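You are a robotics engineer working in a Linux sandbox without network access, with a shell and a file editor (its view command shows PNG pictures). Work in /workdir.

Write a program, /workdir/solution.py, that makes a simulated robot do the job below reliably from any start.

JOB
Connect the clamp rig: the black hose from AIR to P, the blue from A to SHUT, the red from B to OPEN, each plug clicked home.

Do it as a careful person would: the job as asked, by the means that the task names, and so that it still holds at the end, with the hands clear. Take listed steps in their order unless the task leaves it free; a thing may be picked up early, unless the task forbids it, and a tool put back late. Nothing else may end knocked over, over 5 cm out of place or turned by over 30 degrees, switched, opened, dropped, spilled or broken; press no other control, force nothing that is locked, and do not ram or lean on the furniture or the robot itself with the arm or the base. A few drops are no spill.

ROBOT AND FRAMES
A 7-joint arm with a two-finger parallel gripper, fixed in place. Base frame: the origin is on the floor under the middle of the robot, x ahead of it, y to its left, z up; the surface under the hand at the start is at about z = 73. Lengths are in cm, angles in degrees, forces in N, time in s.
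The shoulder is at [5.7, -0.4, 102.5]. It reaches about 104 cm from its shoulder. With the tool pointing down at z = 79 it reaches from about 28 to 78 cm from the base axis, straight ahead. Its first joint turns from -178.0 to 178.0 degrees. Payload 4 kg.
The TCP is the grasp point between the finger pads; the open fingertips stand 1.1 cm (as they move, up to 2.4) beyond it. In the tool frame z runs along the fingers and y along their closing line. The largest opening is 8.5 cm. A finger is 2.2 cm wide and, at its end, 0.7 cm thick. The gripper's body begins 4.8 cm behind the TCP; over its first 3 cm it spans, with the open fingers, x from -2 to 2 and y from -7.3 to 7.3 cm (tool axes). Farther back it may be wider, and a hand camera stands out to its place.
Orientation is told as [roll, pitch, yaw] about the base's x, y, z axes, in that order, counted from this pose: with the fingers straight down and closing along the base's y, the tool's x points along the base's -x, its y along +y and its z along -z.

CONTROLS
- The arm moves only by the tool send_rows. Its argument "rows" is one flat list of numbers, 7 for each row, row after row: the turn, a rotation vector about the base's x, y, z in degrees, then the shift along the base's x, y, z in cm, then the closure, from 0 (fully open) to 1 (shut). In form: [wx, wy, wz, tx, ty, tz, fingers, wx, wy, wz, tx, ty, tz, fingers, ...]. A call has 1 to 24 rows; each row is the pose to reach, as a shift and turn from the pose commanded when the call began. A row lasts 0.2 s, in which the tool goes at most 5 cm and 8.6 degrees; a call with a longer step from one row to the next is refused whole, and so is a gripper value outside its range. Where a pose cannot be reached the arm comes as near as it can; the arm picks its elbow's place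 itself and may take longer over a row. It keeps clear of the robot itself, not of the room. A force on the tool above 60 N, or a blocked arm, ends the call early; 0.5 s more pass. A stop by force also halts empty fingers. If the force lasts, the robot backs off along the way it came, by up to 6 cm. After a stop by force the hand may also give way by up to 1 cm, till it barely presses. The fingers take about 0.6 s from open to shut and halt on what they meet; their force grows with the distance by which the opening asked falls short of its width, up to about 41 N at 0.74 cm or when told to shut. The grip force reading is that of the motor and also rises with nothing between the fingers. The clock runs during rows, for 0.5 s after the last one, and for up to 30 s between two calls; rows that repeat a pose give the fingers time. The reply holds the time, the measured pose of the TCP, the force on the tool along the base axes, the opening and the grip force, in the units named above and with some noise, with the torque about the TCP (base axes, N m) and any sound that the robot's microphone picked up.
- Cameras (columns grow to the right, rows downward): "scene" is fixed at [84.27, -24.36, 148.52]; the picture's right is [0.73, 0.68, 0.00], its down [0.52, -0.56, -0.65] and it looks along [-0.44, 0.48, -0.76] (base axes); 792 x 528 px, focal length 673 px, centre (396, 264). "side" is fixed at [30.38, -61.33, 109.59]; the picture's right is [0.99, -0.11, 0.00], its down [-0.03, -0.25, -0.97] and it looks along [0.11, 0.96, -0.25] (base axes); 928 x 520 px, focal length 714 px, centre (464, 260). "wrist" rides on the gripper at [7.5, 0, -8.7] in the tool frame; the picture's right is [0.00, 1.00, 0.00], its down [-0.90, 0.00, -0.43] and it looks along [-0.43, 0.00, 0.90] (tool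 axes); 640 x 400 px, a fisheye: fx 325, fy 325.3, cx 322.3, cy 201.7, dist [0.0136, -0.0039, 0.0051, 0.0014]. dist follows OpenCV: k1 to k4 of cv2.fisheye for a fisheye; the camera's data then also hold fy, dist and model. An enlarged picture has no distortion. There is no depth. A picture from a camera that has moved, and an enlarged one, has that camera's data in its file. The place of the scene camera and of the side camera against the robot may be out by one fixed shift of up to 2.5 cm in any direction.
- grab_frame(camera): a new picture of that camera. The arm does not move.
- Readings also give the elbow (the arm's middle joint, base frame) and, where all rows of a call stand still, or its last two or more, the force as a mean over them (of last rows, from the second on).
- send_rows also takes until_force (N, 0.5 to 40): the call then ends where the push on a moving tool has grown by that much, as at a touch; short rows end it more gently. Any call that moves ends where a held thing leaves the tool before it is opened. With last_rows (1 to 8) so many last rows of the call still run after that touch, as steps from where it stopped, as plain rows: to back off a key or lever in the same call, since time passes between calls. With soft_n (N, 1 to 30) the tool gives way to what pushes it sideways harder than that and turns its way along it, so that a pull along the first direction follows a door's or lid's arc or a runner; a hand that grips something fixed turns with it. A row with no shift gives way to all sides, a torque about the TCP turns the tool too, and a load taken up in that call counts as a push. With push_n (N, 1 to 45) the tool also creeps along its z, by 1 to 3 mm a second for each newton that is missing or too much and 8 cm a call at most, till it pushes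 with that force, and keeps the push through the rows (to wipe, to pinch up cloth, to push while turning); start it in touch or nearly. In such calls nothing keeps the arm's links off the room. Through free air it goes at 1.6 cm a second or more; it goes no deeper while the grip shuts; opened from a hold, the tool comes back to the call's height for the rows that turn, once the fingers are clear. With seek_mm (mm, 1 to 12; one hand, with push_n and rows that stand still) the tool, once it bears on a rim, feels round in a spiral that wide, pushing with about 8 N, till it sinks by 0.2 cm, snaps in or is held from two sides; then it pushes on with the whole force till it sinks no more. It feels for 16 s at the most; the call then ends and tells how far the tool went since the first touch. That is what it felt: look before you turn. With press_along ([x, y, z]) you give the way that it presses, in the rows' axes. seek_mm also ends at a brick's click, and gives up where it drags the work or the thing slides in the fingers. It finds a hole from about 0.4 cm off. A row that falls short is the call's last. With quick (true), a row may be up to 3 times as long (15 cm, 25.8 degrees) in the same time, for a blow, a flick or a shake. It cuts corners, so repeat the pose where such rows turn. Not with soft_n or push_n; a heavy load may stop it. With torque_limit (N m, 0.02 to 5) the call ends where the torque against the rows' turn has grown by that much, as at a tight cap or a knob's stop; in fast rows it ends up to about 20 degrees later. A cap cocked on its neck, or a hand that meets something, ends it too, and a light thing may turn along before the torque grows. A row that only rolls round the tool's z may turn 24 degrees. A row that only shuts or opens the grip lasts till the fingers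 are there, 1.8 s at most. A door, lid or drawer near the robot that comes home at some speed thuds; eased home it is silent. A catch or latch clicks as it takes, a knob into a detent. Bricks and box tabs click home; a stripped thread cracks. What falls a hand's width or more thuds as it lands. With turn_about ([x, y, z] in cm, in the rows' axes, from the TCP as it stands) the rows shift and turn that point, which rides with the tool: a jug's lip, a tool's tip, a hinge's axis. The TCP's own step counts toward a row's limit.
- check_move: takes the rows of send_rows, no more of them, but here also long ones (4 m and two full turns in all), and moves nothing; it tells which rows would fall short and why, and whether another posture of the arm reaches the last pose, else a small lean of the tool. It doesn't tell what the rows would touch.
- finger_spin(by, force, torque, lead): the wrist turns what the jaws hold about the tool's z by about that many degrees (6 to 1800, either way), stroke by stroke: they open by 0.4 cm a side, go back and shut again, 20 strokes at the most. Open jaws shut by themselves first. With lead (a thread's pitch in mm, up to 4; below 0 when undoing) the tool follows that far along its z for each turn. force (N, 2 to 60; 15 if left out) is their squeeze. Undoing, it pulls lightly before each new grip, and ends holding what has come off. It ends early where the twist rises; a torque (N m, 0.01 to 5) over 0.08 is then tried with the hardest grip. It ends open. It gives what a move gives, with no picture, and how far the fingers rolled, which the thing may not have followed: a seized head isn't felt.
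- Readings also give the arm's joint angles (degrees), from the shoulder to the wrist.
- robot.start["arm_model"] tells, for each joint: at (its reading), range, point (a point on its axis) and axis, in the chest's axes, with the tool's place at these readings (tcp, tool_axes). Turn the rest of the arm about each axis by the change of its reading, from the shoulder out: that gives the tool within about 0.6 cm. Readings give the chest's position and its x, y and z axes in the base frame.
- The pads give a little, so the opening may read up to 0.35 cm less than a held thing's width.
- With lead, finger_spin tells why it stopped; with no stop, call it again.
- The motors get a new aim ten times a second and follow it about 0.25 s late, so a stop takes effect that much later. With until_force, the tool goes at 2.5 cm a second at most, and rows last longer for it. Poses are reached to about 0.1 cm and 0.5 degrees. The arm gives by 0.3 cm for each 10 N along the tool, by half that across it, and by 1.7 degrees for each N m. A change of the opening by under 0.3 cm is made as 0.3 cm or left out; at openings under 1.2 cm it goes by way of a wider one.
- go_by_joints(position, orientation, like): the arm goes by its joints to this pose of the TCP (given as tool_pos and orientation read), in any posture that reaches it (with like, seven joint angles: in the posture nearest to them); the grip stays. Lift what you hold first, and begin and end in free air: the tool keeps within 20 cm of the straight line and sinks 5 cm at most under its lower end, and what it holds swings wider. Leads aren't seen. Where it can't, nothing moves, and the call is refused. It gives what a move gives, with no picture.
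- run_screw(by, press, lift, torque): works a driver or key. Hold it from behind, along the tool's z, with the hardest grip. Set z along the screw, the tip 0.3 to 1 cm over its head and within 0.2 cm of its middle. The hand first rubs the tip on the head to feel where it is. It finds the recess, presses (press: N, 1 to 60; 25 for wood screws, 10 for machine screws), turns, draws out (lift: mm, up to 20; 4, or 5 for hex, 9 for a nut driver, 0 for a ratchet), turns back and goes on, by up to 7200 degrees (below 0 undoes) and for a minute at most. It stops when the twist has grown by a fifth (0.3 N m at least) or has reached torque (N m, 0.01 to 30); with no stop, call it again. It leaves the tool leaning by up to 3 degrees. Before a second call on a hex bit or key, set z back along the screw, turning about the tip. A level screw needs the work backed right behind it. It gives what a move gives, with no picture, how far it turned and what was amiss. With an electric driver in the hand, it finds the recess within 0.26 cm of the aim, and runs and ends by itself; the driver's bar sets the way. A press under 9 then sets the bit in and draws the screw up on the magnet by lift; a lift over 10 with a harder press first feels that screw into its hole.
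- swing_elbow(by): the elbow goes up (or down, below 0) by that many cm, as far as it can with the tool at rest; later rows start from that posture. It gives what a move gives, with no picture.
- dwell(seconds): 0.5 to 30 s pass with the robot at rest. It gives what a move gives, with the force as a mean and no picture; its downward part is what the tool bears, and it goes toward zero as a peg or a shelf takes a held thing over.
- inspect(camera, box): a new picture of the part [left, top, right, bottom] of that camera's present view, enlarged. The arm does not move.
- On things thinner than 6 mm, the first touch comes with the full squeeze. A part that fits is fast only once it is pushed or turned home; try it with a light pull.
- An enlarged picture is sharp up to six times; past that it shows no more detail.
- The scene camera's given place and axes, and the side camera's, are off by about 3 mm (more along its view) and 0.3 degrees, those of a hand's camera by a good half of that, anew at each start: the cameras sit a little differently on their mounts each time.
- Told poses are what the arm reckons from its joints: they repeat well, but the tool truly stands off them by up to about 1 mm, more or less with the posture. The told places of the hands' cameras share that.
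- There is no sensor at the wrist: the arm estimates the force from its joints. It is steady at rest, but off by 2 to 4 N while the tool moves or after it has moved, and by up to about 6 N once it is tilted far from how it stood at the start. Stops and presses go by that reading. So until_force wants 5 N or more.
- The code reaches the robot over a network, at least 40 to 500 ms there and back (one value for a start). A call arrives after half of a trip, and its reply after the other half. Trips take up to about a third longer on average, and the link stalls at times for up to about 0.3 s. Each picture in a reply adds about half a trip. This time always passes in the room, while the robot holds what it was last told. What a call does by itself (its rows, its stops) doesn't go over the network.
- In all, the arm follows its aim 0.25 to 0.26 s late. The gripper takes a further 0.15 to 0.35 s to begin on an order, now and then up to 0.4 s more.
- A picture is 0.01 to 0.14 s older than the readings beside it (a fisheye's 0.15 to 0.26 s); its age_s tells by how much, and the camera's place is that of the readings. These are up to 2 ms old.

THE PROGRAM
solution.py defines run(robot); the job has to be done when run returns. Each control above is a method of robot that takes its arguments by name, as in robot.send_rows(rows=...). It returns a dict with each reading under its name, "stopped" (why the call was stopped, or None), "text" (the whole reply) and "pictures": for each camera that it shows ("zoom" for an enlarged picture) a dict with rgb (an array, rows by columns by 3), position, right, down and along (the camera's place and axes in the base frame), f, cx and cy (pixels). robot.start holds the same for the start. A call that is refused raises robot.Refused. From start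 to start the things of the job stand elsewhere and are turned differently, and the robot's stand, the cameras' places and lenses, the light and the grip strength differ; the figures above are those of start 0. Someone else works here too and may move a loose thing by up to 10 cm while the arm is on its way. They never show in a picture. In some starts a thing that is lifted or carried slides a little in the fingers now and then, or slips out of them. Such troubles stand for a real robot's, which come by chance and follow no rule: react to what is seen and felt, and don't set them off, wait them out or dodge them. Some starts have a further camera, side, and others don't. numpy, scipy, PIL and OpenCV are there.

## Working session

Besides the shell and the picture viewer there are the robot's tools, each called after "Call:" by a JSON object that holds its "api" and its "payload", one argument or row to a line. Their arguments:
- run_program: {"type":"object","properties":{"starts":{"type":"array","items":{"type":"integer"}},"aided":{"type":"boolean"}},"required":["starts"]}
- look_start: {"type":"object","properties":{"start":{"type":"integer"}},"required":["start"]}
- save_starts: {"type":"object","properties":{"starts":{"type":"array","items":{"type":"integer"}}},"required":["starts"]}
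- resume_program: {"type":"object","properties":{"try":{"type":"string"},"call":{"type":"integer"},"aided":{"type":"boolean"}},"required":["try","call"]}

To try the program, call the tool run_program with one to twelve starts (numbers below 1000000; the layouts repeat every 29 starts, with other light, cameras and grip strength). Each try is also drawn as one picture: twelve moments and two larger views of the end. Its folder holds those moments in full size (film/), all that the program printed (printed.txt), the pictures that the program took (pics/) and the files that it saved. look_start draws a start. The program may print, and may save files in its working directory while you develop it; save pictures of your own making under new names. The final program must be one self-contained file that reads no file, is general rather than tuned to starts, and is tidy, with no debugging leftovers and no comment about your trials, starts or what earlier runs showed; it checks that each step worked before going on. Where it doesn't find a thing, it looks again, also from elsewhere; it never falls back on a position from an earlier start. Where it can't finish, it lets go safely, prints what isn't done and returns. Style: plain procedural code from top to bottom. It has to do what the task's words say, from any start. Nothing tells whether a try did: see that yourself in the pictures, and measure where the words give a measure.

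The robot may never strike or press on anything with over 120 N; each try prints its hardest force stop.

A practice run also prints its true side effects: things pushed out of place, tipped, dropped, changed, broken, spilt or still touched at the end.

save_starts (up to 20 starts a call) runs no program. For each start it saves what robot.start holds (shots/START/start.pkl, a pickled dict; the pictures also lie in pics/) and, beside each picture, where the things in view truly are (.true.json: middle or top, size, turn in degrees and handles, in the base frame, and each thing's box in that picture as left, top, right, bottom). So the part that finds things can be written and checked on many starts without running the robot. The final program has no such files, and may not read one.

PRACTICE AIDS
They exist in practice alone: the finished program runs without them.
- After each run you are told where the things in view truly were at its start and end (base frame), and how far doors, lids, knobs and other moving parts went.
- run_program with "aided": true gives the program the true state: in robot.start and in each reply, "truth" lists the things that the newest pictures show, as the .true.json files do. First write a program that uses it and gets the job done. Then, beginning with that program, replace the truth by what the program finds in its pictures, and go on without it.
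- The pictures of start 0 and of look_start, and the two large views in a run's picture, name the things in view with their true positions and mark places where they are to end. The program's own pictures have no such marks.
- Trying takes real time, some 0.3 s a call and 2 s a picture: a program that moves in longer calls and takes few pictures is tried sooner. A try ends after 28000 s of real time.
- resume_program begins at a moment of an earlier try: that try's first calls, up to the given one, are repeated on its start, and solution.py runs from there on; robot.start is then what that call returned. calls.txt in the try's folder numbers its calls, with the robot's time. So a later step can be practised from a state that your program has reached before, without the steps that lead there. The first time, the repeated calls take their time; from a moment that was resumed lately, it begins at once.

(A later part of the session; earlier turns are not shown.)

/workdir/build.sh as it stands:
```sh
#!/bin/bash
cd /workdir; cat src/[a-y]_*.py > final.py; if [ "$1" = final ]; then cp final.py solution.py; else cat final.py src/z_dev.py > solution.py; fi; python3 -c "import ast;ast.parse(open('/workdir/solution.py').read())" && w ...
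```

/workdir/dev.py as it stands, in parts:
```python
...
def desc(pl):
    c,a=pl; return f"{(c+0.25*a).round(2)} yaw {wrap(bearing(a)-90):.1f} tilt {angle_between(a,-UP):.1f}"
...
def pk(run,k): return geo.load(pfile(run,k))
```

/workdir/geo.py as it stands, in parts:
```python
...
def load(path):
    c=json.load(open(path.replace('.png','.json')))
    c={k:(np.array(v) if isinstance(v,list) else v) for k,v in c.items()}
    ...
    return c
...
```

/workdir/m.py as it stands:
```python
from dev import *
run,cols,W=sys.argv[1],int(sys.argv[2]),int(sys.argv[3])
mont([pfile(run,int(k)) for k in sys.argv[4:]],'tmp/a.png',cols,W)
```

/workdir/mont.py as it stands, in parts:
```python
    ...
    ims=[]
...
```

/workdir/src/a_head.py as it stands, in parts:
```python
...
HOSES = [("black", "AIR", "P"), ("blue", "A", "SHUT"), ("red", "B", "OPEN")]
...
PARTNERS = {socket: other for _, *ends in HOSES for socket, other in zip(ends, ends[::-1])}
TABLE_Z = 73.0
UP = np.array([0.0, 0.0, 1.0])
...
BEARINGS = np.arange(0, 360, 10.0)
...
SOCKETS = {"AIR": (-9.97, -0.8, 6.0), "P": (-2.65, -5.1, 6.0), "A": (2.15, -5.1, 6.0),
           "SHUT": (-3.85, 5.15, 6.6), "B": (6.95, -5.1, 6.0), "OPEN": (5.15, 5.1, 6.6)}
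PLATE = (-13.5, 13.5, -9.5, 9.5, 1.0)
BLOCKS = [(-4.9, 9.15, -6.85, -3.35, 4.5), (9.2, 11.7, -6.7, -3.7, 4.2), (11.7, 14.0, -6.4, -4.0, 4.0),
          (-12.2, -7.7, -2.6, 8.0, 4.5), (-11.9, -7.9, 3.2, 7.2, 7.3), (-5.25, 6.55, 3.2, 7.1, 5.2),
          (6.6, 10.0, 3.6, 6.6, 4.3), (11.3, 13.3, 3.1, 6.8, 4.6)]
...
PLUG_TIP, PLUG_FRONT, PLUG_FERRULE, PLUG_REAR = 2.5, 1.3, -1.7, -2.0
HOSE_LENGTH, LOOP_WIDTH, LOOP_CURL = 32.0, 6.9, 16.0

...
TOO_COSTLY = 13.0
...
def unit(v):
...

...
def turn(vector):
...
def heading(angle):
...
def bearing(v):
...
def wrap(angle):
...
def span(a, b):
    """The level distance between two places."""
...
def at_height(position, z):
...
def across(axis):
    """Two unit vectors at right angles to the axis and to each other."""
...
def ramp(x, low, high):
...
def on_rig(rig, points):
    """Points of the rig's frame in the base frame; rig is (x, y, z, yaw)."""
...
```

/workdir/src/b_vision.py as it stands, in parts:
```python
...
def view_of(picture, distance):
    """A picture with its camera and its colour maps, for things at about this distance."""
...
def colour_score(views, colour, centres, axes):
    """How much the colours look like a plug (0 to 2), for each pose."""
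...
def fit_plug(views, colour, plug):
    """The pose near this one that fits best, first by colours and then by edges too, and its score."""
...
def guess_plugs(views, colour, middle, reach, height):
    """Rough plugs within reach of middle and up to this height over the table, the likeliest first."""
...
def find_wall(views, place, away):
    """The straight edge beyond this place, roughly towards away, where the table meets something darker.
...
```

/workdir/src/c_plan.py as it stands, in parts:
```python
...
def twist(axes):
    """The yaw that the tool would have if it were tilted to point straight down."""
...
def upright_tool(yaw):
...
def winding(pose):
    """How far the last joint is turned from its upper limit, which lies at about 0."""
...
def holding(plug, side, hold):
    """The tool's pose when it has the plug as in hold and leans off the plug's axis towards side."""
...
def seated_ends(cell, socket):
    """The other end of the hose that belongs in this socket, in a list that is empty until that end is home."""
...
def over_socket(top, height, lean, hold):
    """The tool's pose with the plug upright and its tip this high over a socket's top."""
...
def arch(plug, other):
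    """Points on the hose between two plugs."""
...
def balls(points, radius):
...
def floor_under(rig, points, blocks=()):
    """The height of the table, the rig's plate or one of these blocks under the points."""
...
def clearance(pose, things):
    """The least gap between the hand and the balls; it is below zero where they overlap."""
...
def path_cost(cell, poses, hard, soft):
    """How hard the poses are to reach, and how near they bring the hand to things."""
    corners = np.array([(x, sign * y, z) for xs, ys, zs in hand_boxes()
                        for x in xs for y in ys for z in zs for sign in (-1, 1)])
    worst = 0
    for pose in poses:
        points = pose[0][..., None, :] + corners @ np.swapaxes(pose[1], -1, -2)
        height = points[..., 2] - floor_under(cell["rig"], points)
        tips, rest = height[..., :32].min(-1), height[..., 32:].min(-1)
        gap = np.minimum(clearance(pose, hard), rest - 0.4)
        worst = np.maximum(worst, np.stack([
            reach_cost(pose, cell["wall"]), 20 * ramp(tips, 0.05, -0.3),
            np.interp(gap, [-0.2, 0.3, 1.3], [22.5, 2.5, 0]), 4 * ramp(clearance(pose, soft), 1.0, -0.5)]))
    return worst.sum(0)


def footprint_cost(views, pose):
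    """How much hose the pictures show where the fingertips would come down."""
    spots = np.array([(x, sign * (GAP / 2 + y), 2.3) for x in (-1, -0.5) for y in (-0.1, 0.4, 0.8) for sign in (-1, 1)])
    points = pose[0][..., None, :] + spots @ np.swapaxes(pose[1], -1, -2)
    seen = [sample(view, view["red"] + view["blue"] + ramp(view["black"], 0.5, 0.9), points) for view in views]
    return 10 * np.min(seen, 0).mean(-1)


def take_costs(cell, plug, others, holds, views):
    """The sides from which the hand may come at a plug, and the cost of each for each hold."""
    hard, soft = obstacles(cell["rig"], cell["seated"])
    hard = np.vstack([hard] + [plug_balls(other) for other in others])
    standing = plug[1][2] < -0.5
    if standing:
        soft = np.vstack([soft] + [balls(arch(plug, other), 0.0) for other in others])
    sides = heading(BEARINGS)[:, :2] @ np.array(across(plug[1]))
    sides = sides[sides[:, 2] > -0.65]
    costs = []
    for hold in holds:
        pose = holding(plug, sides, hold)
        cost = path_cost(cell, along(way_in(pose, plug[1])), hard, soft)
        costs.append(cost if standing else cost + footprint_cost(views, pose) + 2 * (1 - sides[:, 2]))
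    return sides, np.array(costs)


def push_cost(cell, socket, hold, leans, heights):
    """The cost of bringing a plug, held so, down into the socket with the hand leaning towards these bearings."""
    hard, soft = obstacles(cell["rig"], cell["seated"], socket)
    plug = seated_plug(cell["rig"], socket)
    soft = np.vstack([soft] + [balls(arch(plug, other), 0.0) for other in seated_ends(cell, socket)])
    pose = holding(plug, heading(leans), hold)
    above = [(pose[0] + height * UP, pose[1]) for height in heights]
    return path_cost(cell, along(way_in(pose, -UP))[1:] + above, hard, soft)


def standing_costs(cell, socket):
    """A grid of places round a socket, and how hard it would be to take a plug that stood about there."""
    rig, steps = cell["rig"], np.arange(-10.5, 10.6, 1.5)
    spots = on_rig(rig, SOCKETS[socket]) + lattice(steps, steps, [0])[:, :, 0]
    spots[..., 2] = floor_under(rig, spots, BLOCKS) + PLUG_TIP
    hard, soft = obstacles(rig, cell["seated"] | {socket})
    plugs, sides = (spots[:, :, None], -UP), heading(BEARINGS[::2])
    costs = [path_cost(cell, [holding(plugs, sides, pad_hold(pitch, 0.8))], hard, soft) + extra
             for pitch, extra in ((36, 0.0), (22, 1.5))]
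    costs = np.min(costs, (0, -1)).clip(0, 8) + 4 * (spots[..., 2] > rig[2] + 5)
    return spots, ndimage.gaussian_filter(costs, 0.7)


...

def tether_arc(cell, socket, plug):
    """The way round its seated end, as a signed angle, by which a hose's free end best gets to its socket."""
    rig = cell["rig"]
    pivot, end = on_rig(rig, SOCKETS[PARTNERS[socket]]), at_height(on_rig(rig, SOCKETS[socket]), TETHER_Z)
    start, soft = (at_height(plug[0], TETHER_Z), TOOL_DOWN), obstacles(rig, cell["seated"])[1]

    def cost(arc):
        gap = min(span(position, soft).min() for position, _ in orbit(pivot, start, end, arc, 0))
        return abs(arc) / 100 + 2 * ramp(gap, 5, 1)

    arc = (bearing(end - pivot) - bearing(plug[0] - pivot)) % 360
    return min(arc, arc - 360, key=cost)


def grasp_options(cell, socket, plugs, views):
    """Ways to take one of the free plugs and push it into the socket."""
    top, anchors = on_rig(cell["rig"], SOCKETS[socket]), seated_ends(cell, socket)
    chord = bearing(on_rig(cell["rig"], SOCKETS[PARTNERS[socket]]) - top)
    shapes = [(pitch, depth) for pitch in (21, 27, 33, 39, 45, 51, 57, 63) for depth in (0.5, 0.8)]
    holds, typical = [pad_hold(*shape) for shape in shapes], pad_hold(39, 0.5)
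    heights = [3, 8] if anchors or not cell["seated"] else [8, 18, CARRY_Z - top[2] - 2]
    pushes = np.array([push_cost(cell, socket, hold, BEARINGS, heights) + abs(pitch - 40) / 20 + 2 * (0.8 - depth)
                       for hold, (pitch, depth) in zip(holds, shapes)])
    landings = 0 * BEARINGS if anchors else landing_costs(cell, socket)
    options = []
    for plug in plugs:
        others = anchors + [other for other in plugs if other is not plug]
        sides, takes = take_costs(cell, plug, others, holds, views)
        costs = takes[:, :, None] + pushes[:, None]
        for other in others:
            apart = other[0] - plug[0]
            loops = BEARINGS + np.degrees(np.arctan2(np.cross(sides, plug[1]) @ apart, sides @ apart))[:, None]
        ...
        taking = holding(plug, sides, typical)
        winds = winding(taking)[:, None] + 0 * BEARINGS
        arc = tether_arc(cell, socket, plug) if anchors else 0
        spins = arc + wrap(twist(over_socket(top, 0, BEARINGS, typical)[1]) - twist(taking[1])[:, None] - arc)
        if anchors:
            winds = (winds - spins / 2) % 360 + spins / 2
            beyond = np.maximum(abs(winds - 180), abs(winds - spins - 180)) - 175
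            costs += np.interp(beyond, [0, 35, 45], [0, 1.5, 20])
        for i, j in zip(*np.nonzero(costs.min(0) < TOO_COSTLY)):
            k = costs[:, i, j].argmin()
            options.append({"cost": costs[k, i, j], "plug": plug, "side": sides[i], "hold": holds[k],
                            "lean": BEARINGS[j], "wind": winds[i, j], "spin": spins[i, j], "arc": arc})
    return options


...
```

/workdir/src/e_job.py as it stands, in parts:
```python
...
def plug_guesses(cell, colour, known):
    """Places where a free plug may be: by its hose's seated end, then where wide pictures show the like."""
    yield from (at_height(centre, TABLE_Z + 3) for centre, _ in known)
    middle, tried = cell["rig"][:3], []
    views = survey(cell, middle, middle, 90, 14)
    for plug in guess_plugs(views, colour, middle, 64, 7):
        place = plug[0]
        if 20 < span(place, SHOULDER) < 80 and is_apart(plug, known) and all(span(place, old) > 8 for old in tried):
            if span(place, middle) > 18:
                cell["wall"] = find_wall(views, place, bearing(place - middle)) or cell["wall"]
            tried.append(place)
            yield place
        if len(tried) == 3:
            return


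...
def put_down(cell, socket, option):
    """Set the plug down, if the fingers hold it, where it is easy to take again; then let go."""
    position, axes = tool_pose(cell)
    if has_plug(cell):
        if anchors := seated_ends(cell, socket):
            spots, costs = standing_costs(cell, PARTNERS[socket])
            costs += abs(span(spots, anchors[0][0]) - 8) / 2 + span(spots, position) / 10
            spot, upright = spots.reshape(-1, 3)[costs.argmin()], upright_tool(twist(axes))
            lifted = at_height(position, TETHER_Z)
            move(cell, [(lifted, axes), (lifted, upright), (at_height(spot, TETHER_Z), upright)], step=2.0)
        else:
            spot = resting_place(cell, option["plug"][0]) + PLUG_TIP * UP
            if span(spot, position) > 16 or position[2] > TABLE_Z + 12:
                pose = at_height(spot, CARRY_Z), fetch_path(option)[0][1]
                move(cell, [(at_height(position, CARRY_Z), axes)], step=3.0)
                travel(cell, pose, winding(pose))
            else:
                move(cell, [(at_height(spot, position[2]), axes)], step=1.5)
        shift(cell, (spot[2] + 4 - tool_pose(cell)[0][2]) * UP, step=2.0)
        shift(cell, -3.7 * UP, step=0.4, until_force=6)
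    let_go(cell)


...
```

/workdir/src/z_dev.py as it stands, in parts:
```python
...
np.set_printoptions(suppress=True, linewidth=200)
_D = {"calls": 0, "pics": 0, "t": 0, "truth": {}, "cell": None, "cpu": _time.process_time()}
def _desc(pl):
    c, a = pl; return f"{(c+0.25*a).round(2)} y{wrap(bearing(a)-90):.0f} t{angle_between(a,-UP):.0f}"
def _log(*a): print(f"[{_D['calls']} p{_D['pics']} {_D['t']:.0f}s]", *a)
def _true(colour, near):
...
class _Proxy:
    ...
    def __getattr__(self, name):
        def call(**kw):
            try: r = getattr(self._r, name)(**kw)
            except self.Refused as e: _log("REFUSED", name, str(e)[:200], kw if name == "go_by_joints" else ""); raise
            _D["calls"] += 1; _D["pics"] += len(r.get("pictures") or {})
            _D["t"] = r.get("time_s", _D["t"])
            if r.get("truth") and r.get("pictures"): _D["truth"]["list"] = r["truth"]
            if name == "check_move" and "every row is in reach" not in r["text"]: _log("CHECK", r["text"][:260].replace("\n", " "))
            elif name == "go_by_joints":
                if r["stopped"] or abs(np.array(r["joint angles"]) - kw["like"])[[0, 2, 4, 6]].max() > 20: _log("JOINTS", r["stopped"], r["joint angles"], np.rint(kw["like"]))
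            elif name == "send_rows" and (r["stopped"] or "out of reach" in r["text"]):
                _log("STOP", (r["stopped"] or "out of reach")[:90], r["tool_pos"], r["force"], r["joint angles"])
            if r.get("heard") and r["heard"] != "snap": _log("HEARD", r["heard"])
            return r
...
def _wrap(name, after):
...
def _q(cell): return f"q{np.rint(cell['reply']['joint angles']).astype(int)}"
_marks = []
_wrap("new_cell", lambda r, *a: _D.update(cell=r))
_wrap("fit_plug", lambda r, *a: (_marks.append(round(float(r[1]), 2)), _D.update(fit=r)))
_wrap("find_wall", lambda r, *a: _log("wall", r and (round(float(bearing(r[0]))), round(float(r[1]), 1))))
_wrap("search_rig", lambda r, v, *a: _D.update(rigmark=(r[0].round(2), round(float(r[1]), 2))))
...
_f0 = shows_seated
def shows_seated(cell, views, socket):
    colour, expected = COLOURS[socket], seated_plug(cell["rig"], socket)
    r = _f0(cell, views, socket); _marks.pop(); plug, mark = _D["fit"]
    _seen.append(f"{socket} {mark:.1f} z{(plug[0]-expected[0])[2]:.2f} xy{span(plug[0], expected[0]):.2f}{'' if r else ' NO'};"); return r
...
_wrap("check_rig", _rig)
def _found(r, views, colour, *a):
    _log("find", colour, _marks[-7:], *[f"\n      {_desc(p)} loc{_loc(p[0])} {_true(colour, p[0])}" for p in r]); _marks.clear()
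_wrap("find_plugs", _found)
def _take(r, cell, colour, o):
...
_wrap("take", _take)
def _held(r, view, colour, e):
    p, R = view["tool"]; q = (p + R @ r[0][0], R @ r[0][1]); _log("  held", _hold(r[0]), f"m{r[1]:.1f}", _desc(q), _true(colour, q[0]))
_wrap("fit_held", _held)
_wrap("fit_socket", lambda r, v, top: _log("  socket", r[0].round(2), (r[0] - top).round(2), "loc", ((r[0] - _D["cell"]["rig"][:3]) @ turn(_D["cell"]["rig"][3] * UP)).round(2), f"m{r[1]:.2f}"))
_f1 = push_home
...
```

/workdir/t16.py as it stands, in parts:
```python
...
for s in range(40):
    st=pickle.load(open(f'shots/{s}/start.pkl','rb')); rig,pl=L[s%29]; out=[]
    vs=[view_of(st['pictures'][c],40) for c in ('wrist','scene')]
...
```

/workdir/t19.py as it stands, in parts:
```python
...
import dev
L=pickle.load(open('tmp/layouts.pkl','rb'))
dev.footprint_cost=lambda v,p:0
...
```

View /workdir/runs/014_start15/film.png

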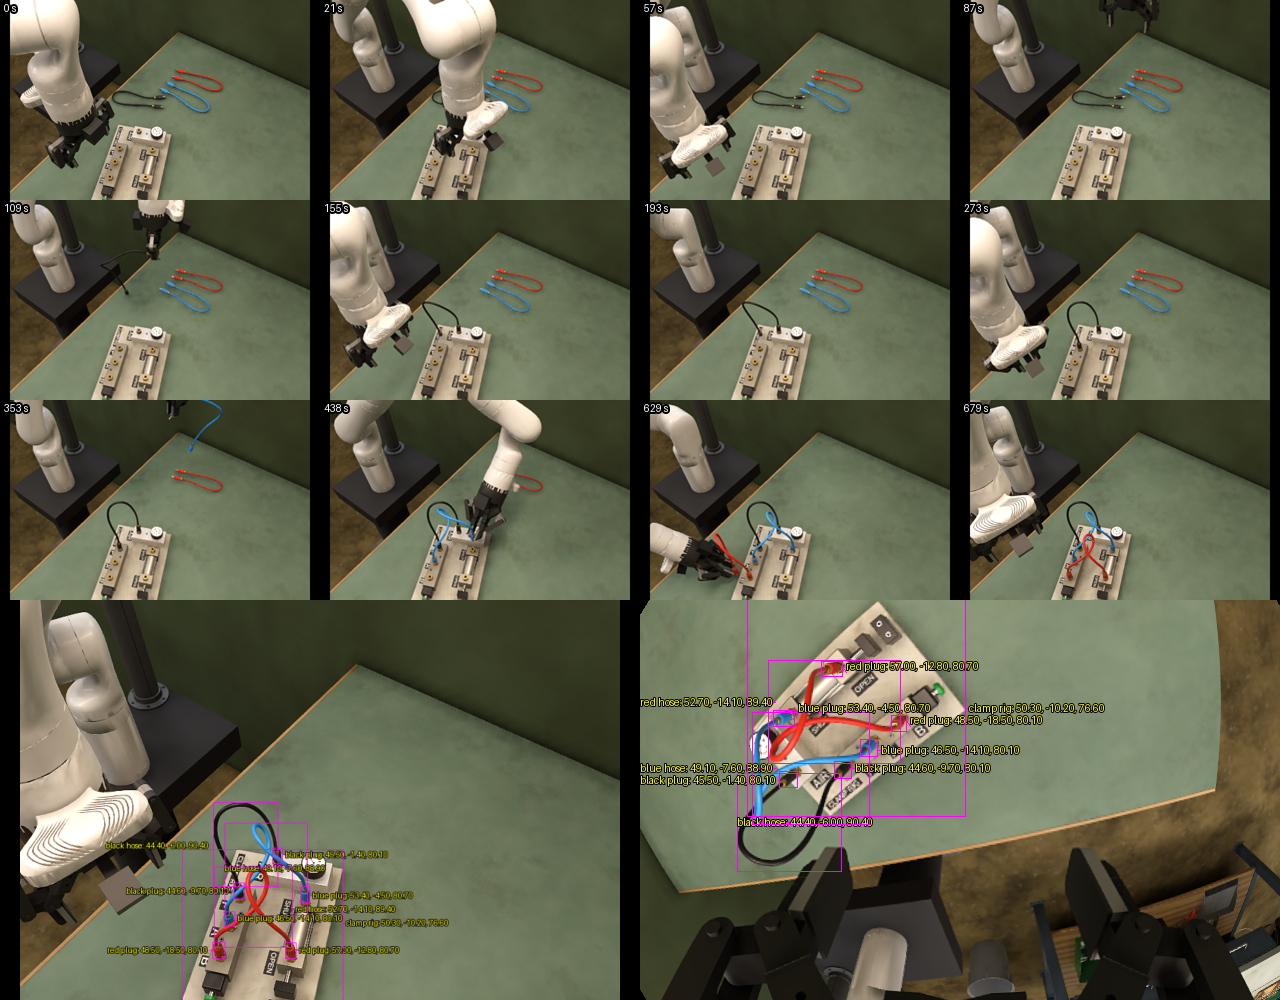

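```bash
cd /workdir; python3 m.py 014_start15 3 520 5 6 7 33 34 35 20 21 22; cat > t20.py <<'E'
from dev import *
run='014_start15'; middle=np.array([50.44,-10,73.])
for ks in ((5,6,7),(20,21,22)):
    vs=[view_of(pk(run,k),np.linalg.norm(pk(run,k)['position']-middle)) for k in ks]
    for h in (2,7):
        t=time.time(); g=guess_plugs(vs,'black',middle,64,h)
        print(ks,h,round(time.time()-t,1),[(p[0].round(0).tolist(),round(float(colour_score(vs,'black',*p)),2)) for p in g[:10]])
place=np.array([45.5,-1.4,76.])
for ks in ((33,34,35),(51,52,53)):
    vs=[view_of(pk(run,k),np.linalg.norm(pk(run,k)['position']-place)) for k in ks]
    g=guess_plugs(vs,'black',place,12,13)
    for i,p in enumerate(g[:40]):
        if i<4 or np.linalg.norm(p[0]-[40.3,-4.9,76.6])<2.5: 
            q,m=fit_plug(vs,'black',p); print(i,desc(p),round(float(colour_score(vs,'black',*p)),2),'->',desc(q),round(m,2))
    print(fit_plug(vs,'black',(np.array([40.4,-4.9,76.6]),-UP))[1])
E
python3 t20.py
```

```text
(5, 6, 7) 2 0.5 [([41.0, 17.0, 74.0], 0.69), ([43.0, 13.0, 74.0], 0.63), ([38.0, 15.0, 73.0], 0.53), ([40.0, 11.0, 73.0], 0.49), ([25.0, -21.0, 76.0], 0.42), ([26.0, -18.0, 74.0], 0.41), ([25.0, -21.0, 76.0], 0.4), ([25.0, -19.0, 73.0], 0.37), ([25.0, -15.0, 76.0], 0.37), ([24.0, -3.0, 74.0], 0.35)]
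(5, 6, 7) 7 0.8 [([29.0, -20.0, 80.0], 0.44), ([16.0, -49.0, 79.0], 0.43), ([30.0, -20.0, 80.0], 0.42), ([31.0, -15.0, 79.0], 0.42), ([18.0, -50.0, 77.0], 0.42), ([31.0, -15.0, 79.0], 0.41), ([17.0, -51.0, 77.0], 0.41), ([26.0, -18.0, 74.0], 0.41), ([15.0, -51.0, 78.0], 0.4), ([29.0, -12.0, 79.0], 0.38)]
(20, 21, 22) 2 0.4 [([41.0, 17.0, 74.0], 0.65), ([43.0, 13.0, 74.0], 0.62), ([40.0, 17.0, 73.0], 0.51), ([25.0, -18.0, 74.0], 0.43), ([25.0, -21.0, 76.0], 0.42), ([25.0, -21.0, 75.0], 0.42), ([40.0, 11.0, 74.0], 0.42), ([24.0, -21.0, 74.0], 0.41), ([24.0, -3.0, 74.0], 0.4), ([25.0, -20.0, 76.0], 0.38)]
(20, 21, 22) 7 0.8 [([15.0, -50.0, 78.0], 0.44), ([31.0, -15.0, 79.0], 0.44), ([29.0, -20.0, 80.0], 0.44), ([30.0, -20.0, 80.0], 0.43), ([25.0, -18.0, 74.0], 0.43), ([15.0, -51.0, 78.0], 0.43), ([16.0, -50.0, 79.0], 0.42), ([24.0, -3.0, 74.0], 0.4), ([30.0, -15.0, 78.0], 0.4), ([29.0, -12.0, 79.0], 0.4)]
0 [41.02 -3.3  77.92] yaw -12.5 tilt 90.5 0.85 -> [40.86 -3.43 77.36] yaw -9.0 tilt 80.8 2.69
1 [46.25 -3.08 81.25] yaw -160.0 tilt 76.5 0.81 -> [46.23 -3.21 82.07] yaw -163.3 tilt 105.0 2.51
2 [45.92  0.51 82.35] yaw -10.0 tilt 109.4 0.8 -> [46.34  0.62 82.22] yaw -19.1 tilt 103.4 2.3
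3 [39.78 -6.77 78.72] yaw 152.5 tilt 115.0 0.77 -> [40.52 -5.72 80.24] yaw -179.2 tilt 165.0 2.71
26 [40.99 -5.55 76.45] yaw -147.5 tilt 109.6 0.53 -> [40.51 -5.54 76.26] yaw -153.1 tilt 121.3 3.0
29 [40.55 -4.82 75.79] yaw -72.5 tilt 95.5 0.52 -> [40.21 -4.53 75.18] yaw -66.9 tilt 102.7 2.32
4.401473789843798
0 [45.61 -1.23 79.85] yaw 52.5 tilt 3.5 0.91 -> [45.65 -1.29 80.25] yaw 66.2 tilt 1.6 4.62
1 [41.02 -3.3  77.92] yaw -12.5 tilt 90.5 0.82 -> [40.84 -3.49 77.39] yaw -10.7 tilt 85.7 2.7
2 [47.41 -1.15 80.88] yaw -85.0 tilt 61.8 0.8 -> [46.72 -1.28 80.44] yaw -88.9 tilt 42.2 2.42
3 [43.93 -1.05 78.11] yaw 82.5 tilt 105.3 0.78 -> [44.21 -1.19 78.25] yaw 82.0 tilt 103.5 2.54
23 [40.27 -4.58 75.34] yaw -65.0 tilt 91.2 0.54 -> [40.2  -4.54 75.18] yaw -67.2 tilt 103.2 2.35
30 [40.99 -5.55 76.45] yaw -147.5 tilt 109.6 0.51 -> [40.53 -5.54 76.24] yaw -153.4 tilt 121.7 2.94
37 [39.74 -5.36 74.35] yaw -172.5 tilt 73.7 0.5 -> [39.69 -5.68 74.41] yaw -166.4 tilt 72.2 3.48
4.392539400796134
```

View /workdir/tmp/a.png

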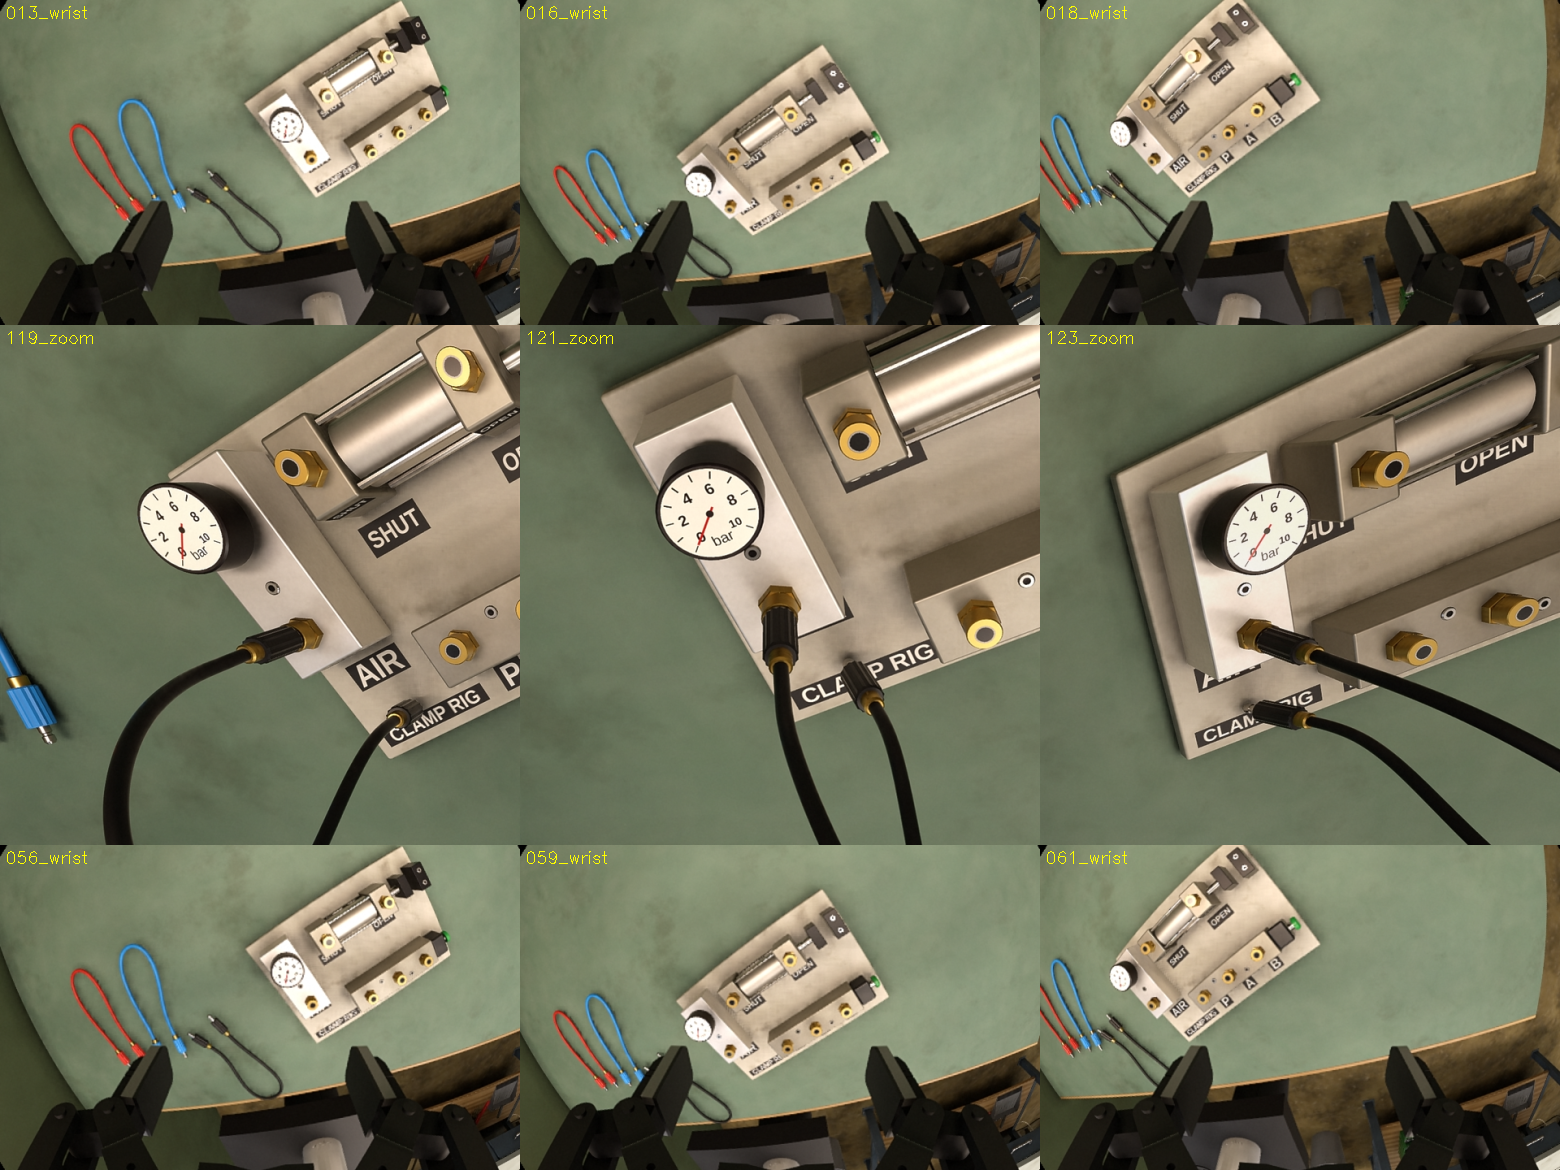

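```bash
cd /workdir; ls runs/014_start15/pics | head -5; python3 - <<'E'
C='src/c_plan.py'
s=open(C).read()
def sub(a,b):
    global s
    assert a in s, a; s=s.replace(a,b,1)
sub('''            np.interp(gap, [-0.2, 0.3, 1.3], [22.5, 2.5, 0]), 4 * ramp(clearance(pose, soft), 1.0, -0.5)]))''',
'''            np.interp(gap, [-0.2, 0.3, 1.3], [22.5, 2.5, 0]),
            np.interp(clearance(pose, soft), [-1.5, 0, 1.5], [12, 3, 0])]))''')
sub('balls(arch(plug, other), 0.0) for other in others])','balls(arch(plug, other), -0.5) for other in others])')
sub('balls(arch(plug, other), 0.0) for other in seated_ends','balls(arch(plug, other), -0.5) for other in seated_ends')
i=s.index('def standing_costs'); j=s.index('def tether_arc')
s=s[:i]+'''def standing_plug(rig, socket, direction):
    """How a hose's free end stands on this side of the socket that holds its other end."""
    spot = on_rig(rig, SOCKETS[socket]) + LOOP_WIDTH * heading(direction)
    return at_height(spot, floor_under(rig, spot, BLOCKS) + PLUG_TIP), unit(-UP - 0.15 * heading(direction))


def landing_costs(cell, socket):
    """For each bearing from a socket, how hard its hose would be to finish if the free end came to stand about there."""
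    plugs = [standing_plug(cell["rig"], socket, direction) for direction in BEARINGS[::2]]
    options = grasp_options(dict(cell, seated=cell["seated"] | {socket}), PARTNERS[socket], plugs, [])
    costs = [min([option["cost"] for option in options if option["plug"] is plug], default=TOO_COSTLY)
             + 3 * (plug[0][2] > TABLE_Z + 5) for plug in plugs]
    return np.interp(BEARINGS, BEARINGS[::2], ndimage.gaussian_filter1d(costs, 0.9, mode="wrap"), period=360)


'''+s[j:]
i=s.index('    landings = 0 * BEARINGS'); j=s.index('        for i, j in zip(*np.nonzero')
s=s[:i]+'''    landings = None if anchors else landing_costs(cell, socket)
    options = []
    for plug in plugs:
        others = anchors or [other for other in plugs if other is not plug]
        sides, takes = take_costs(cell, plug, others, holds, views)
        costs = takes[:, :, None] + pushes[:, None]
        taking = holding(plug, sides, typical)
        winds = winding(taking)[:, None] + 0 * BEARINGS
        spins = twist(over_socket(top, 0, BEARINGS, typical)[1]) - twist(taking[1])[:, None]
        apart = others[0][0] - plug[0] if others else across(plug[1])[0]
        bends = np.degrees(np.arctan2(np.cross(sides, plug[1]) @ apart, sides @ apart))[:, None] % 360
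        if anchors:
            arc, skews = tether_arc(cell, socket, plug), bends - (chord - BEARINGS) % 360
            spins = arc + skews + wrap(spins - arc - skews)
            winds = (winds - spins / 2) % 360 + spins / 2
            beyond = np.maximum(abs(winds - 180), abs(winds - spins - 180)) - 175
            costs += np.interp(beyond, [0, 35, 45], [0, 1.5, 20]) + ((arc - skews) / 200) ** 2 + (skews / 130) ** 2
        else:
            arc = 0
            costs += np.interp(BEARINGS + bends + LOOP_CURL, BEARINGS, landings - landings.min(), period=360)
'''+s[j:]
sub('return 10 * np.min(seen, 0).mean(-1)','return 10 * np.min(seen, 0).mean(-1) if views else 0')
open(C,'w').write(s)
C='src/e_job.py'; s=open(C).read()
sub('''        if anchors := seated_ends(cell, socket):
            spots, costs = standing_costs(cell, PARTNERS[socket])
            costs += abs(span(spots, anchors[0][0]) - 8) / 2 + span(spots, position) / 10
            spot, upright = spots.reshape(-1, 3)[costs.argmin()], upright_tool(twist(axes))
''','''        if anchors := seated_ends(cell, socket):
            costs = landing_costs(cell, PARTNERS[socket]) + abs(wrap(BEARINGS - bearing(position - anchors[0][0]))) / 60
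            spot, upright = standing_plug(cell["rig"], PARTNERS[socket], BEARINGS[costs.argmin()])[0], upright_tool(twist(axes))
''')
sub('guess_plugs(views, colour, middle, 64, 7)','guess_plugs(views, colour, middle, 64, 2)')
open(C,'w').write(s)
E
sed -i 's/LOOP_WIDTH, LOOP_CURL = 32.0, 6.9, 16.0/LOOP_WIDTH, LOOP_CURL = 32.0, 6.6, 18.0/' src/a_head.py
cat > t10.py <<'E'
from dev import *
import dev
L=pickle.load(open('tmp/layouts.pkl','rb'))
def show(o,rig,plugs):
    h=o['hold']; return f"{o['cost']:.1f} p{[i for i,q in enumerate(plugs) if q is o['plug']][0]} a{np.degrees(np.arctan2(h[1][0],h[1][2])):.0f} L{wrap(o['lean']-rig[3]):.0f}"
t=time.time(); best=lambda o:min(o,key=lambda o:o['cost'])
for s in ([int(a) for a in sys.argv[1:]] or range(29)):
    rig,pl=L[s]; rig[2]=73; seated=set(); out=[]
    st=pickle.load(open(f'shots/{s}/start.pkl','rb')); vs=[view_of(st['pictures'][c],40) for c in ('wrist','scene')]; place=pl['black'][0][0]
    cell={'rig':rig,'seated':seated,'wall':(s!=24 and find_wall(vs,place,bearing(place-rig[:3]))) or (UP,np.inf)}
    for col,a,b in HOSES:
        ps=pl[col]; o=grasp_options(cell,a,ps,[])
        if not o: out.append('none'); seated|={a,b}; continue
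        o=best(o); txt=show(o,rig,ps); seated.add(a)
        other=[q for q in ps if q is not o['plug']][0]; ap=other[0]-o['plug'][0]
        bend=np.degrees(np.arctan2(np.cross(o['side'],o['plug'][1])@ap,o['side']@ap))
        q=[standing_plug(rig,a,o['lean']+bend+LOOP_CURL)]; o2=grasp_options(cell,b,q,[]); seated.add(b); l=(q[0][0]-rig[:3])@turn(rig[3]*UP)
        if not o2: out.append(txt+' > none'); continue
        o2=best(o2)
        out.append(txt+f' ({l[0]:.0f},{l[1]:.0f}) > '+show(o2,rig,q)[:-0 or None].replace(' p0','')+f" s{o2['spin']:.0f}/{o2['arc']:.0f}")
    print(s,' | '.join(out),flush=True)
print(time.time()-t)
E
export OMP_NUM_THREADS=1 OPENBLAS_NUM_THREADS=1; (python3 t10.py 0 1 2 3 4 5 6 8 10 > tmp/o1 &  python3 t10.py 11 13 17 19 21 22 24 27 > tmp/o2; wait); cat tmp/o1 tmp/o2
```

```text
000_scene.json
000_scene.png
000_side.json
000_side.png
000_wrist.json
0 4.9 p1 a45 L176 (-9,-7) > 0.6 a39 L-134 s33/48 | 6.3 p0 a51 L-4 (4,-12) > 5.4 a33 L156 s167/197 | 6.2 p0 a63 L16 (11,-11) > 3.4 a33 L46 s58/156
1 2.5 p0 a39 L-42 (-13,-7) > 0.5 a33 L-92 s103/84 | 5.9 p0 a63 L-12 (3,-12) > 7.9 a39 L-2 s49/205 | 6.2 p0 a63 L-12 (8,-12) > 6.2 a39 L-12 s49/184
2 5.6 p1 a39 L175 (-9,-7) > 0.7 a39 L-135 s33/49 | 5.6 p0 a45 L5 (5,-11) > 5.4 a33 L145 s137/188 | 6.7 p0 a63 L15 (11,-11) > 3.7 a33 L65 s78/157
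3 8.2 p1 a63 L171 (-9,-7) > 1.1 a33 L51 s47/53 | 4.2 p0 a45 L-19 (2,-12) > 2.4 a39 L151 s209/212 | 5.1 p0 a45 L-29 (6,-12) > 2.2 a39 L111 s179/202
4 3.2 p0 a45 L-160 (-14,4) > 0.5 a39 L-0 s-192/-158 | 4.0 p0 a51 L-0 (4,-11) > 2.2 a39 L150 s168/193 | 4.7 p0 a51 L-0 (9,-11) > 2.0 a39 L110 s149/172
5 4.5 p0 a63 L-45 (-13,-7) > 0.6 a39 L5 s47/87 | 5.1 p0 a63 L-15 (2,-12) > 7.0 a27 L165 s219/208 | 6.6 p0 a63 L-15 (7,-12) > 6.9 a39 L-15 s49/187
6 4.0 p0 a39 L-29 (-11,-7) > 0.4 a33 L-89 s93/71 | 5.5 p0 a63 L-9 (3,-12) > 7.3 a39 L1 s49/200 | 6.6 p0 a57 L-19 (7,-12) > 6.4 a39 L-9 s49/191
8 8.5 p1 a63 L168 (-10,-7) > 0.9 a33 L48 s47/56 | 3.1 p0 a45 L-2 (4,-11) > 2.1 a39 L148 s178/195 | 3.6 p0 a39 L-2 (9,-11) > 1.5 a39 L108 s159/174
10 7.0 p0 a63 L-43 (-13,-7) > 0.7 a33 L-93 s93/85 | 4.9 p0 a57 L17 (6,-11) > 5.1 a39 L17 s49/176 | 4.6 p0 a57 L7 (10,-11) > 4.0 a39 L17 s38/165
111.79878520965576
11 4.0 p1 a27 L179 (-8,-7) > 0.6 a39 L-131 s33/44 | 5.5 p0 a45 L-1 (4,-11) > 5.7 a33 L149 s137/194 | 5.2 p0 a51 L-1 (9,-11) > 4.5 a39 L49 s57/173
13 3.1 p0 a39 L-42 (-13,-7) > 0.7 a39 L-2 s27/84 | 5.4 p0 a63 L-22 (2,-12) > 2.2 a39 L148 s209/215 | 10.3 p1 a63 L-62 (12,-1) > 4.8 a39 L-2 s23/57
17 5.7 p0 a63 L-167 (-14,5) > 1.3 a39 L3 s-172/-154 | 2.4 p0 a39 L-17 (2,-12) > 2.5 a39 L143 s199/209 | 4.5 p0 a39 L-27 (6,-12) > 2.1 a39 L103 s169/200
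19 6.1 p1 a63 L171 (-9,-7) > 1.3 a33 L31 s27/53 | 4.3 p0 a57 L-19 (2,-12) > 3.0 a33 L151 s209/212 | 5.2 p0 a39 L-19 (7,-12) > 5.9 a39 L-9 s59/191
21 4.9 p0 a63 L-41 (-13,-7) > 0.5 a33 L-91 s103/83 | 4.7 p0 a63 L-11 (3,-12) > 5.4 a33 L169 s229/204 | 6.8 p0 a63 L-21 (7,-12) > 6.9 a39 L-11 s49/194
22 3.1 p0 a39 L-9 (-9,-7) > 0.7 a39 L-129 s43/49 | 4.5 p0 a57 L1 (4,-11) > 6.2 a33 L151 s137/193 | 6.9 p0 a63 L11 (10,-11) > 4.4 a33 L91 s77/162
24 4.0 p0 a39 L-42 (-13,-7) > 1.2 a45 L28 s47/85 | 5.5 p0 a63 L-12 (3,-12) > 2.2 a39 L148 s188/205 | 5.7 p0 a51 L-12 (8,-12) > 3.9 a39 L-2 s49/184
27 4.0 p1 a51 L177 (-9,-7) > 0.6 a39 L-133 s33/47 | 4.5 p0 a63 L-3 (4,-11) > 3.8 a33 L157 s188/196 | 5.2 p0 a63 L-3 (9,-11) > 3.8 a39 L-3 s39/174
98.5314610004425
```

```bash
cd /workdir; sed -i 's/(11.7, 14.0, -6.4, -4.0, 4.0)/(11.7, 14.7, -6.9, -3.5, 4.5)/' src/a_head.py; python3 - <<'E'
f='/workdir/src/z_dev.py'; s=open(f).read()
def sub(a,b):
    global s
    assert a in s, a; s=s.replace(a,b)
sub('''def _log(*a): print(f"[{_D['calls']} p{_D['pics']} {_D['t']:.0f}s]", *a)''','''import pickle as _pickle
def _log(*a):
    with open("log.txt", "a") as f: print(f"[{_D['calls']} p{_D['pics']} {_D['t']:.0f}s]", *a, file=f)
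def _case(kind, views, **kw):
    cell = _D["cell"]
    with open("cases.pkl", "ab") as f:
        _pickle.dump(dict(kw, kind=kind, views=[(v["k"], v["scale"], v["eye"].copy(), v["tool"]) for v in views], rig=cell["rig"], seated=set(cell["seated"]), truth=list(_D["all"].values())), f)''')
sub('''"truth": {},''','''"truth": {}, "all": {},''')
sub('''_D["truth"]["list"] = r["truth"]''','''_D["truth"]["list"] = r["truth"]; _D["all"][_D["pics"] % 3] = r["truth"]''')
sub('''_marks = []
''','''_marks = []
_wrap("look", lambda r, *a: r.update(k=_D["pics"]))
_wrap("guess_plugs", lambda r, v, colour, middle, reach, height, *a: _case("wide", v, colour=colour, middle=middle) if reach > 30 else None)
''')
sub('''def _found(r, views, colour, *a):
''','''def _found(r, views, colour, *a):
    _case("find", views, colour=colour, args=a, found=r)
''')
sub('''    r = _f0(cell, views, socket);''','''    _case("seated", views, socket=socket); r = _f0(cell, views, socket);''')
sub('''def _held(r, view, colour, e):
''','''def _held(r, view, colour, e):
    _case("held", [view], colour=colour, expected=e, found=r)
''')
sub('''_wrap("fit_socket", lambda r, v, top: _log(''','''_wrap("fit_socket", lambda r, v, top: _case("socket", v, top=top, found=r) or _log(''')
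open(f,'w').write(s)
E
./build.sh; cat >> dev.py <<'E'

def cases(pattern,kind):
    for d in sorted(glob.glob(f'/workdir/runs/{pattern}')):
        if not os.path.exists(d+'/cases.pkl'): continue
        f=open(d+'/cases.pkl','rb'); run=d.split('/')[-1]
        while True:
            try: c=pickle.load(f)
            except EOFError: break
            if c['kind']==kind: c['run']=run; yield c
def rundir(run): return f'/workdir/runs/{run}' if os.path.isdir(f'/workdir/runs/{run}') else sorted(glob.glob(f'/workdir/runs/{run}*'))[0]
def cviews(c):
    out=[]
    for k,scale,eye,tool in c['views']:
        p=pk(c['run'],k); v=view_of(p,p['f']/scale); v['eye']=eye; v['tool']=tool; v['k']=k; out.append(v)
    return out
def ctruth(c,colour):
    ts={}
    for l in c['truth']:
        for t in l:
            if t['name']==colour+' plug' and all(np.linalg.norm(np.array(t['centre'])-k)>0.5 for k in ts): ts[tuple(t['centre'])]=t
    return list(ts.values())
E
cat > lg.sh <<'E'
#!/bin/bash
# lg.sh RUNPATTERN : only the unusual lines
for d in /workdir/runs/$1; do echo "## $(basename $d) $(tail -1 $d/log.txt | cut -c1-200)"; grep -E "STOP|REFUSED|HEARD|take False|push False|connect .* False|relocate|put_down| NO;|wall None|line_up None|CHECK" $d/log.txt | cut -c1-${2:-200}; done
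E
chmod +x lg.sh
```

```text
1240 solution.py
```

Call:
{"api": "run_program", "payload": {
  "starts": [1,2,6,17,22,28],
  "aided": true
}}

```text
start 1: the program ran to its end; ended at 708 s after 409 calls; force stops 0; side effects: none; picture: runs/015_start1/film.png
truly, at the start (base frame, cm): black hose middle [42.2, 30.7, 73.5]; black plug middle [43.8, 41.2, 73.9], turned -8.0 degrees; black plug middle [47.9, 39.6, 73.7], turned -20.0 degrees; blue hose middle [40.8, 45.2, 73.5]; blue plug middle [35.2, 36.0, 73.9], turned 149.0 degrees; blue plug middle [32.1, 39.0, 73.7], turned 137.0 degrees; red hose middle [34.3, 51.3, 73.5]; red plug middle [29.8, 41.6, 73.9], turned 156.0 degrees; red plug middle [26.4, 44.2, 73.7], turned 144.0 degrees; clamp rig middle [63.4, 17.7, 76.6], turned -68.0 degrees
truly, at the end (base frame, cm): black hose middle [58.8, 21.9, 90.3]; black plug middle [58.8, 26.6, 80.1], turned 129.0 degrees; black plug middle [57.7, 18.3, 80.1], turned -152.0 degrees; blue hose middle [62.8, 20.2, 90.1]; blue plug middle [66.7, 23.4, 80.7], turned -105.0 degrees; blue plug middle [59.5, 13.9, 80.1], turned 127.0 degrees; red hose middle [65.7, 12.8, 89.7]; red plug middle [61.4, 9.5, 80.1], turned 159.0 degrees; red plug middle [70.1, 15.1, 80.7], turned -136.0 degrees; clamp rig middle [63.4, 17.7, 76.6], turned -68.0 degrees
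All six plugs are clicked home.

start 2: the program ran to its end; ended at 647 s after 323 calls; force stops 0; side effects: none; picture: runs/015_start2/film.png
truly, at the start (base frame, cm): black hose middle [32.8, -22.0, 73.5]; black plug middle [34.4, -32.6, 73.9], turned -172.0 degrees; black plug middle [30.2, -32.3, 73.7], turned 177.0 degrees; blue hose middle [38.2, -40.8, 73.5]; blue plug middle [35.7, -30.3, 73.9], turned 13.0 degrees; blue plug middle [39.8, -30.3, 73.7], turned 3.0 degrees; red hose middle [49.1, -37.4, 73.5]; red plug middle [43.3, -28.3, 73.9], turned 33.0 degrees; red plug middle [47.4, -26.9, 73.7], turned 21.0 degrees
truly, at the end (base frame, cm): black hose middle [11.9, -40.9, 90.2]; black plug middle [8.1, -38.6, 80.1], turned -131.0 degrees; black plug middle [14.0, -44.5, 80.1], turned -150.0 degrees; blue hose middle [6.6, -43.4, 89.5]; blue plug middle [3.5, -37.3, 80.1], turned 48.0 degrees; blue plug middle [6.6, -48.7, 80.7], turned -175.0 degrees; red hose middle [-0.7, -41.7, 89.8]; red plug middle [-1.1, -36.0, 80.1], turned 47.0 degrees; red plug middle [-2.0, -46.3, 80.7], turned 132.0 degrees; clamp rig middle [4.2, -42.6, 76.6], turned 164.0 degrees
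All six plugs are clicked home.

start 6: the program ran to its end; ended at 517 s after 287 calls; force stops 0; side effects: none; picture: runs/015_start6/film.png
truly, at the start (base frame, cm): black hose middle [37.1, 29.4, 73.5]; black plug middle [41.1, 39.4, 73.9], turned -21.0 degrees; black plug middle [44.7, 36.8, 73.7], turned -35.0 degrees; blue hose middle [40.3, 45.5, 73.9]; blue plug middle [35.1, 36.1, 73.9], turned 152.0 degrees; blue plug middle [31.9, 39.1, 73.8], turned 140.0 degrees; red hose middle [38.2, 49.2, 73.8]; red plug middle [29.6, 43.0, 73.8], turned 125.0 degrees; red plug middle [27.8, 46.7, 73.7], turned 115.0 degrees; clamp rig middle [60.9, 24.6, 76.6], turned -61.0 degrees
truly, at the end (base frame, cm): black hose middle [56.2, 26.9, 89.6]; black plug middle [55.4, 33.0, 80.1], turned 127.0 degrees; black plug middle [55.2, 24.6, 80.1], turned 145.0 degrees; blue hose middle [60.2, 26.5, 89.3]; blue plug middle [57.5, 20.4, 80.1], turned 154.0 degrees; blue plug middle [63.5, 30.6, 80.7], turned -136.0 degrees; red hose middle [63.5, 19.9, 89.7]; red plug middle [59.9, 16.2, 80.1], turned 153.0 degrees; red plug middle [67.8, 22.7, 80.7], turned 177.0 degrees; clamp rig middle [60.9, 24.6, 76.6], turned -61.0 degrees
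All six plugs are clicked home.

start 17: the program ran to its end; ended at 635 s after 296 calls; force stops 0; side effects: none; picture: runs/015_start17/film.png
truly, at the start (base frame, cm): black hose middle [36.8, 23.5, 73.5]; black plug middle [47.1, 20.4, 73.7], turned -73.0 degrees; black plug middle [45.2, 17.0, 73.7], turned -119.0 degrees; blue hose middle [45.9, 28.7, 74.6]; blue plug middle [36.4, 22.8, 73.7], turned 98.0 degrees; blue plug middle [35.2, 30.3, 73.7], turned 95.0 degrees; red hose middle [47.0, 32.5, 73.9]; red plug middle [36.5, 34.4, 73.8], turned 77.0 degrees; red plug middle [38.0, 38.2, 73.7], turned 69.0 degrees; clamp rig middle [44.3, -2.6, 76.6], turned -63.0 degrees
truly, at the end (base frame, cm): black hose middle [41.9, 0.2, 85.8]; black plug middle [39.1, 5.9, 80.1], turned 95.0 degrees; black plug middle [36.1, 2.4, 76.1], turned 150.0 degrees; blue hose middle [45.3, 5.4, 83.7]; blue plug middle [49.0, 14.4, 73.7], turned 105.0 degrees; blue plug middle [38.7, -2.5, 80.2], turned -69.0 degrees; red hose middle [43.7, 32.0, 73.5]; red plug middle [42.7, 21.6, 73.8], turned 172.0 degrees; red plug middle [40.4, 22.0, 73.7], turned 174.0 degrees; clamp rig middle [44.3, -2.6, 76.6], turned -63.0 degrees
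Not done: blue plug in A, blue plug in SHUT, red plug in B, red plug in OPEN

start 22: the program ran to its end; ended at 990 s after 507 calls; force stops 0; side effects: none; picture: runs/015_start22/film.png
truly, at the start (base frame, cm): black hose middle [40.4, 29.8, 73.5]; black plug middle [51.0, 28.7, 73.7], turned -116.0 degrees; black plug middle [49.8, 24.9, 73.8], turned -90.0 degrees; blue hose middle [51.0, 31.7, 74.0]; blue plug middle [41.4, 25.3, 74.2], turned 120.0 degrees; blue plug middle [40.1, 34.8, 73.7], turned 90.0 degrees; red hose middle [52.5, 39.0, 73.5]; red plug middle [42.0, 37.8, 73.9], turned 97.0 degrees; red plug middle [42.2, 41.9, 73.7], turned 87.0 degrees; clamp rig middle [47.4, 5.3, 76.6], turned -101.0 degrees
truly, at the end (base frame, cm): black hose middle [46.1, 11.5, 90.4]; black plug middle [43.0, 8.9, 80.1], turned -60.0 degrees; black plug middle [48.5, 15.2, 80.1], turned -99.0 degrees; blue hose middle [47.9, 7.6, 89.3]; blue plug middle [42.2, 4.2, 80.1], turned 129.0 degrees; blue plug middle [53.2, 8.2, 80.7], turned -92.0 degrees; red hose middle [46.6, -1.6, 84.8]; red plug middle [42.9, -8.3, 74.5], turned 137.0 degrees; red plug middle [41.2, -0.5, 80.1], turned 107.0 degrees; clamp rig middle [47.4, 5.3, 76.6], turned -101.0 degrees
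Not done: red plug in OPEN

start 28: the program ran to its end; ended at 851 s after 387 calls; force stops 0; side effects: none; picture: runs/015_start28/film.png
truly, at the start (base frame, cm): black hose middle [19.3, -24.8, 73.5]; black plug middle [23.7, -34.5, 73.9], turned -154.0 degrees; black plug middle [19.4, -35.4, 73.7], turned -167.0 degrees; blue hose middle [33.0, -40.8, 73.5]; blue plug middle [30.6, -30.3, 73.9], turned 14.0 degrees; blue plug middle [34.8, -30.3, 73.7], turned 2.0 degrees; red hose middle [42.9, -40.7, 73.5]; red plug middle [38.6, -30.9, 73.9], turned 25.0 degrees; red plug middle [42.9, -30.0, 73.7], turned 12.0 degrees
truly, at the end (base frame, cm): black hose middle [5.9, -40.9, 90.4]; black plug middle [10.2, -41.6, 80.1], turned 37.0 degrees; black plug middle [2.4, -38.6, 80.1], turned 144.0 degrees; blue hose middle [3.3, -43.6, 89.3]; blue plug middle [-2.4, -39.4, 80.1], turned 59.0 degrees; blue plug middle [5.3, -48.5, 80.7], turned -141.0 degrees; red hose middle [-3.8, -45.5, 89.7]; red plug middle [-7.1, -40.2, 80.1], turned 48.0 degrees; red plug middle [-3.6, -49.9, 80.7], turned -151.0 degrees; clamp rig middle [0.5, -44.0, 76.6], turned -171.0 degrees
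All six plugs are clicked home.
```

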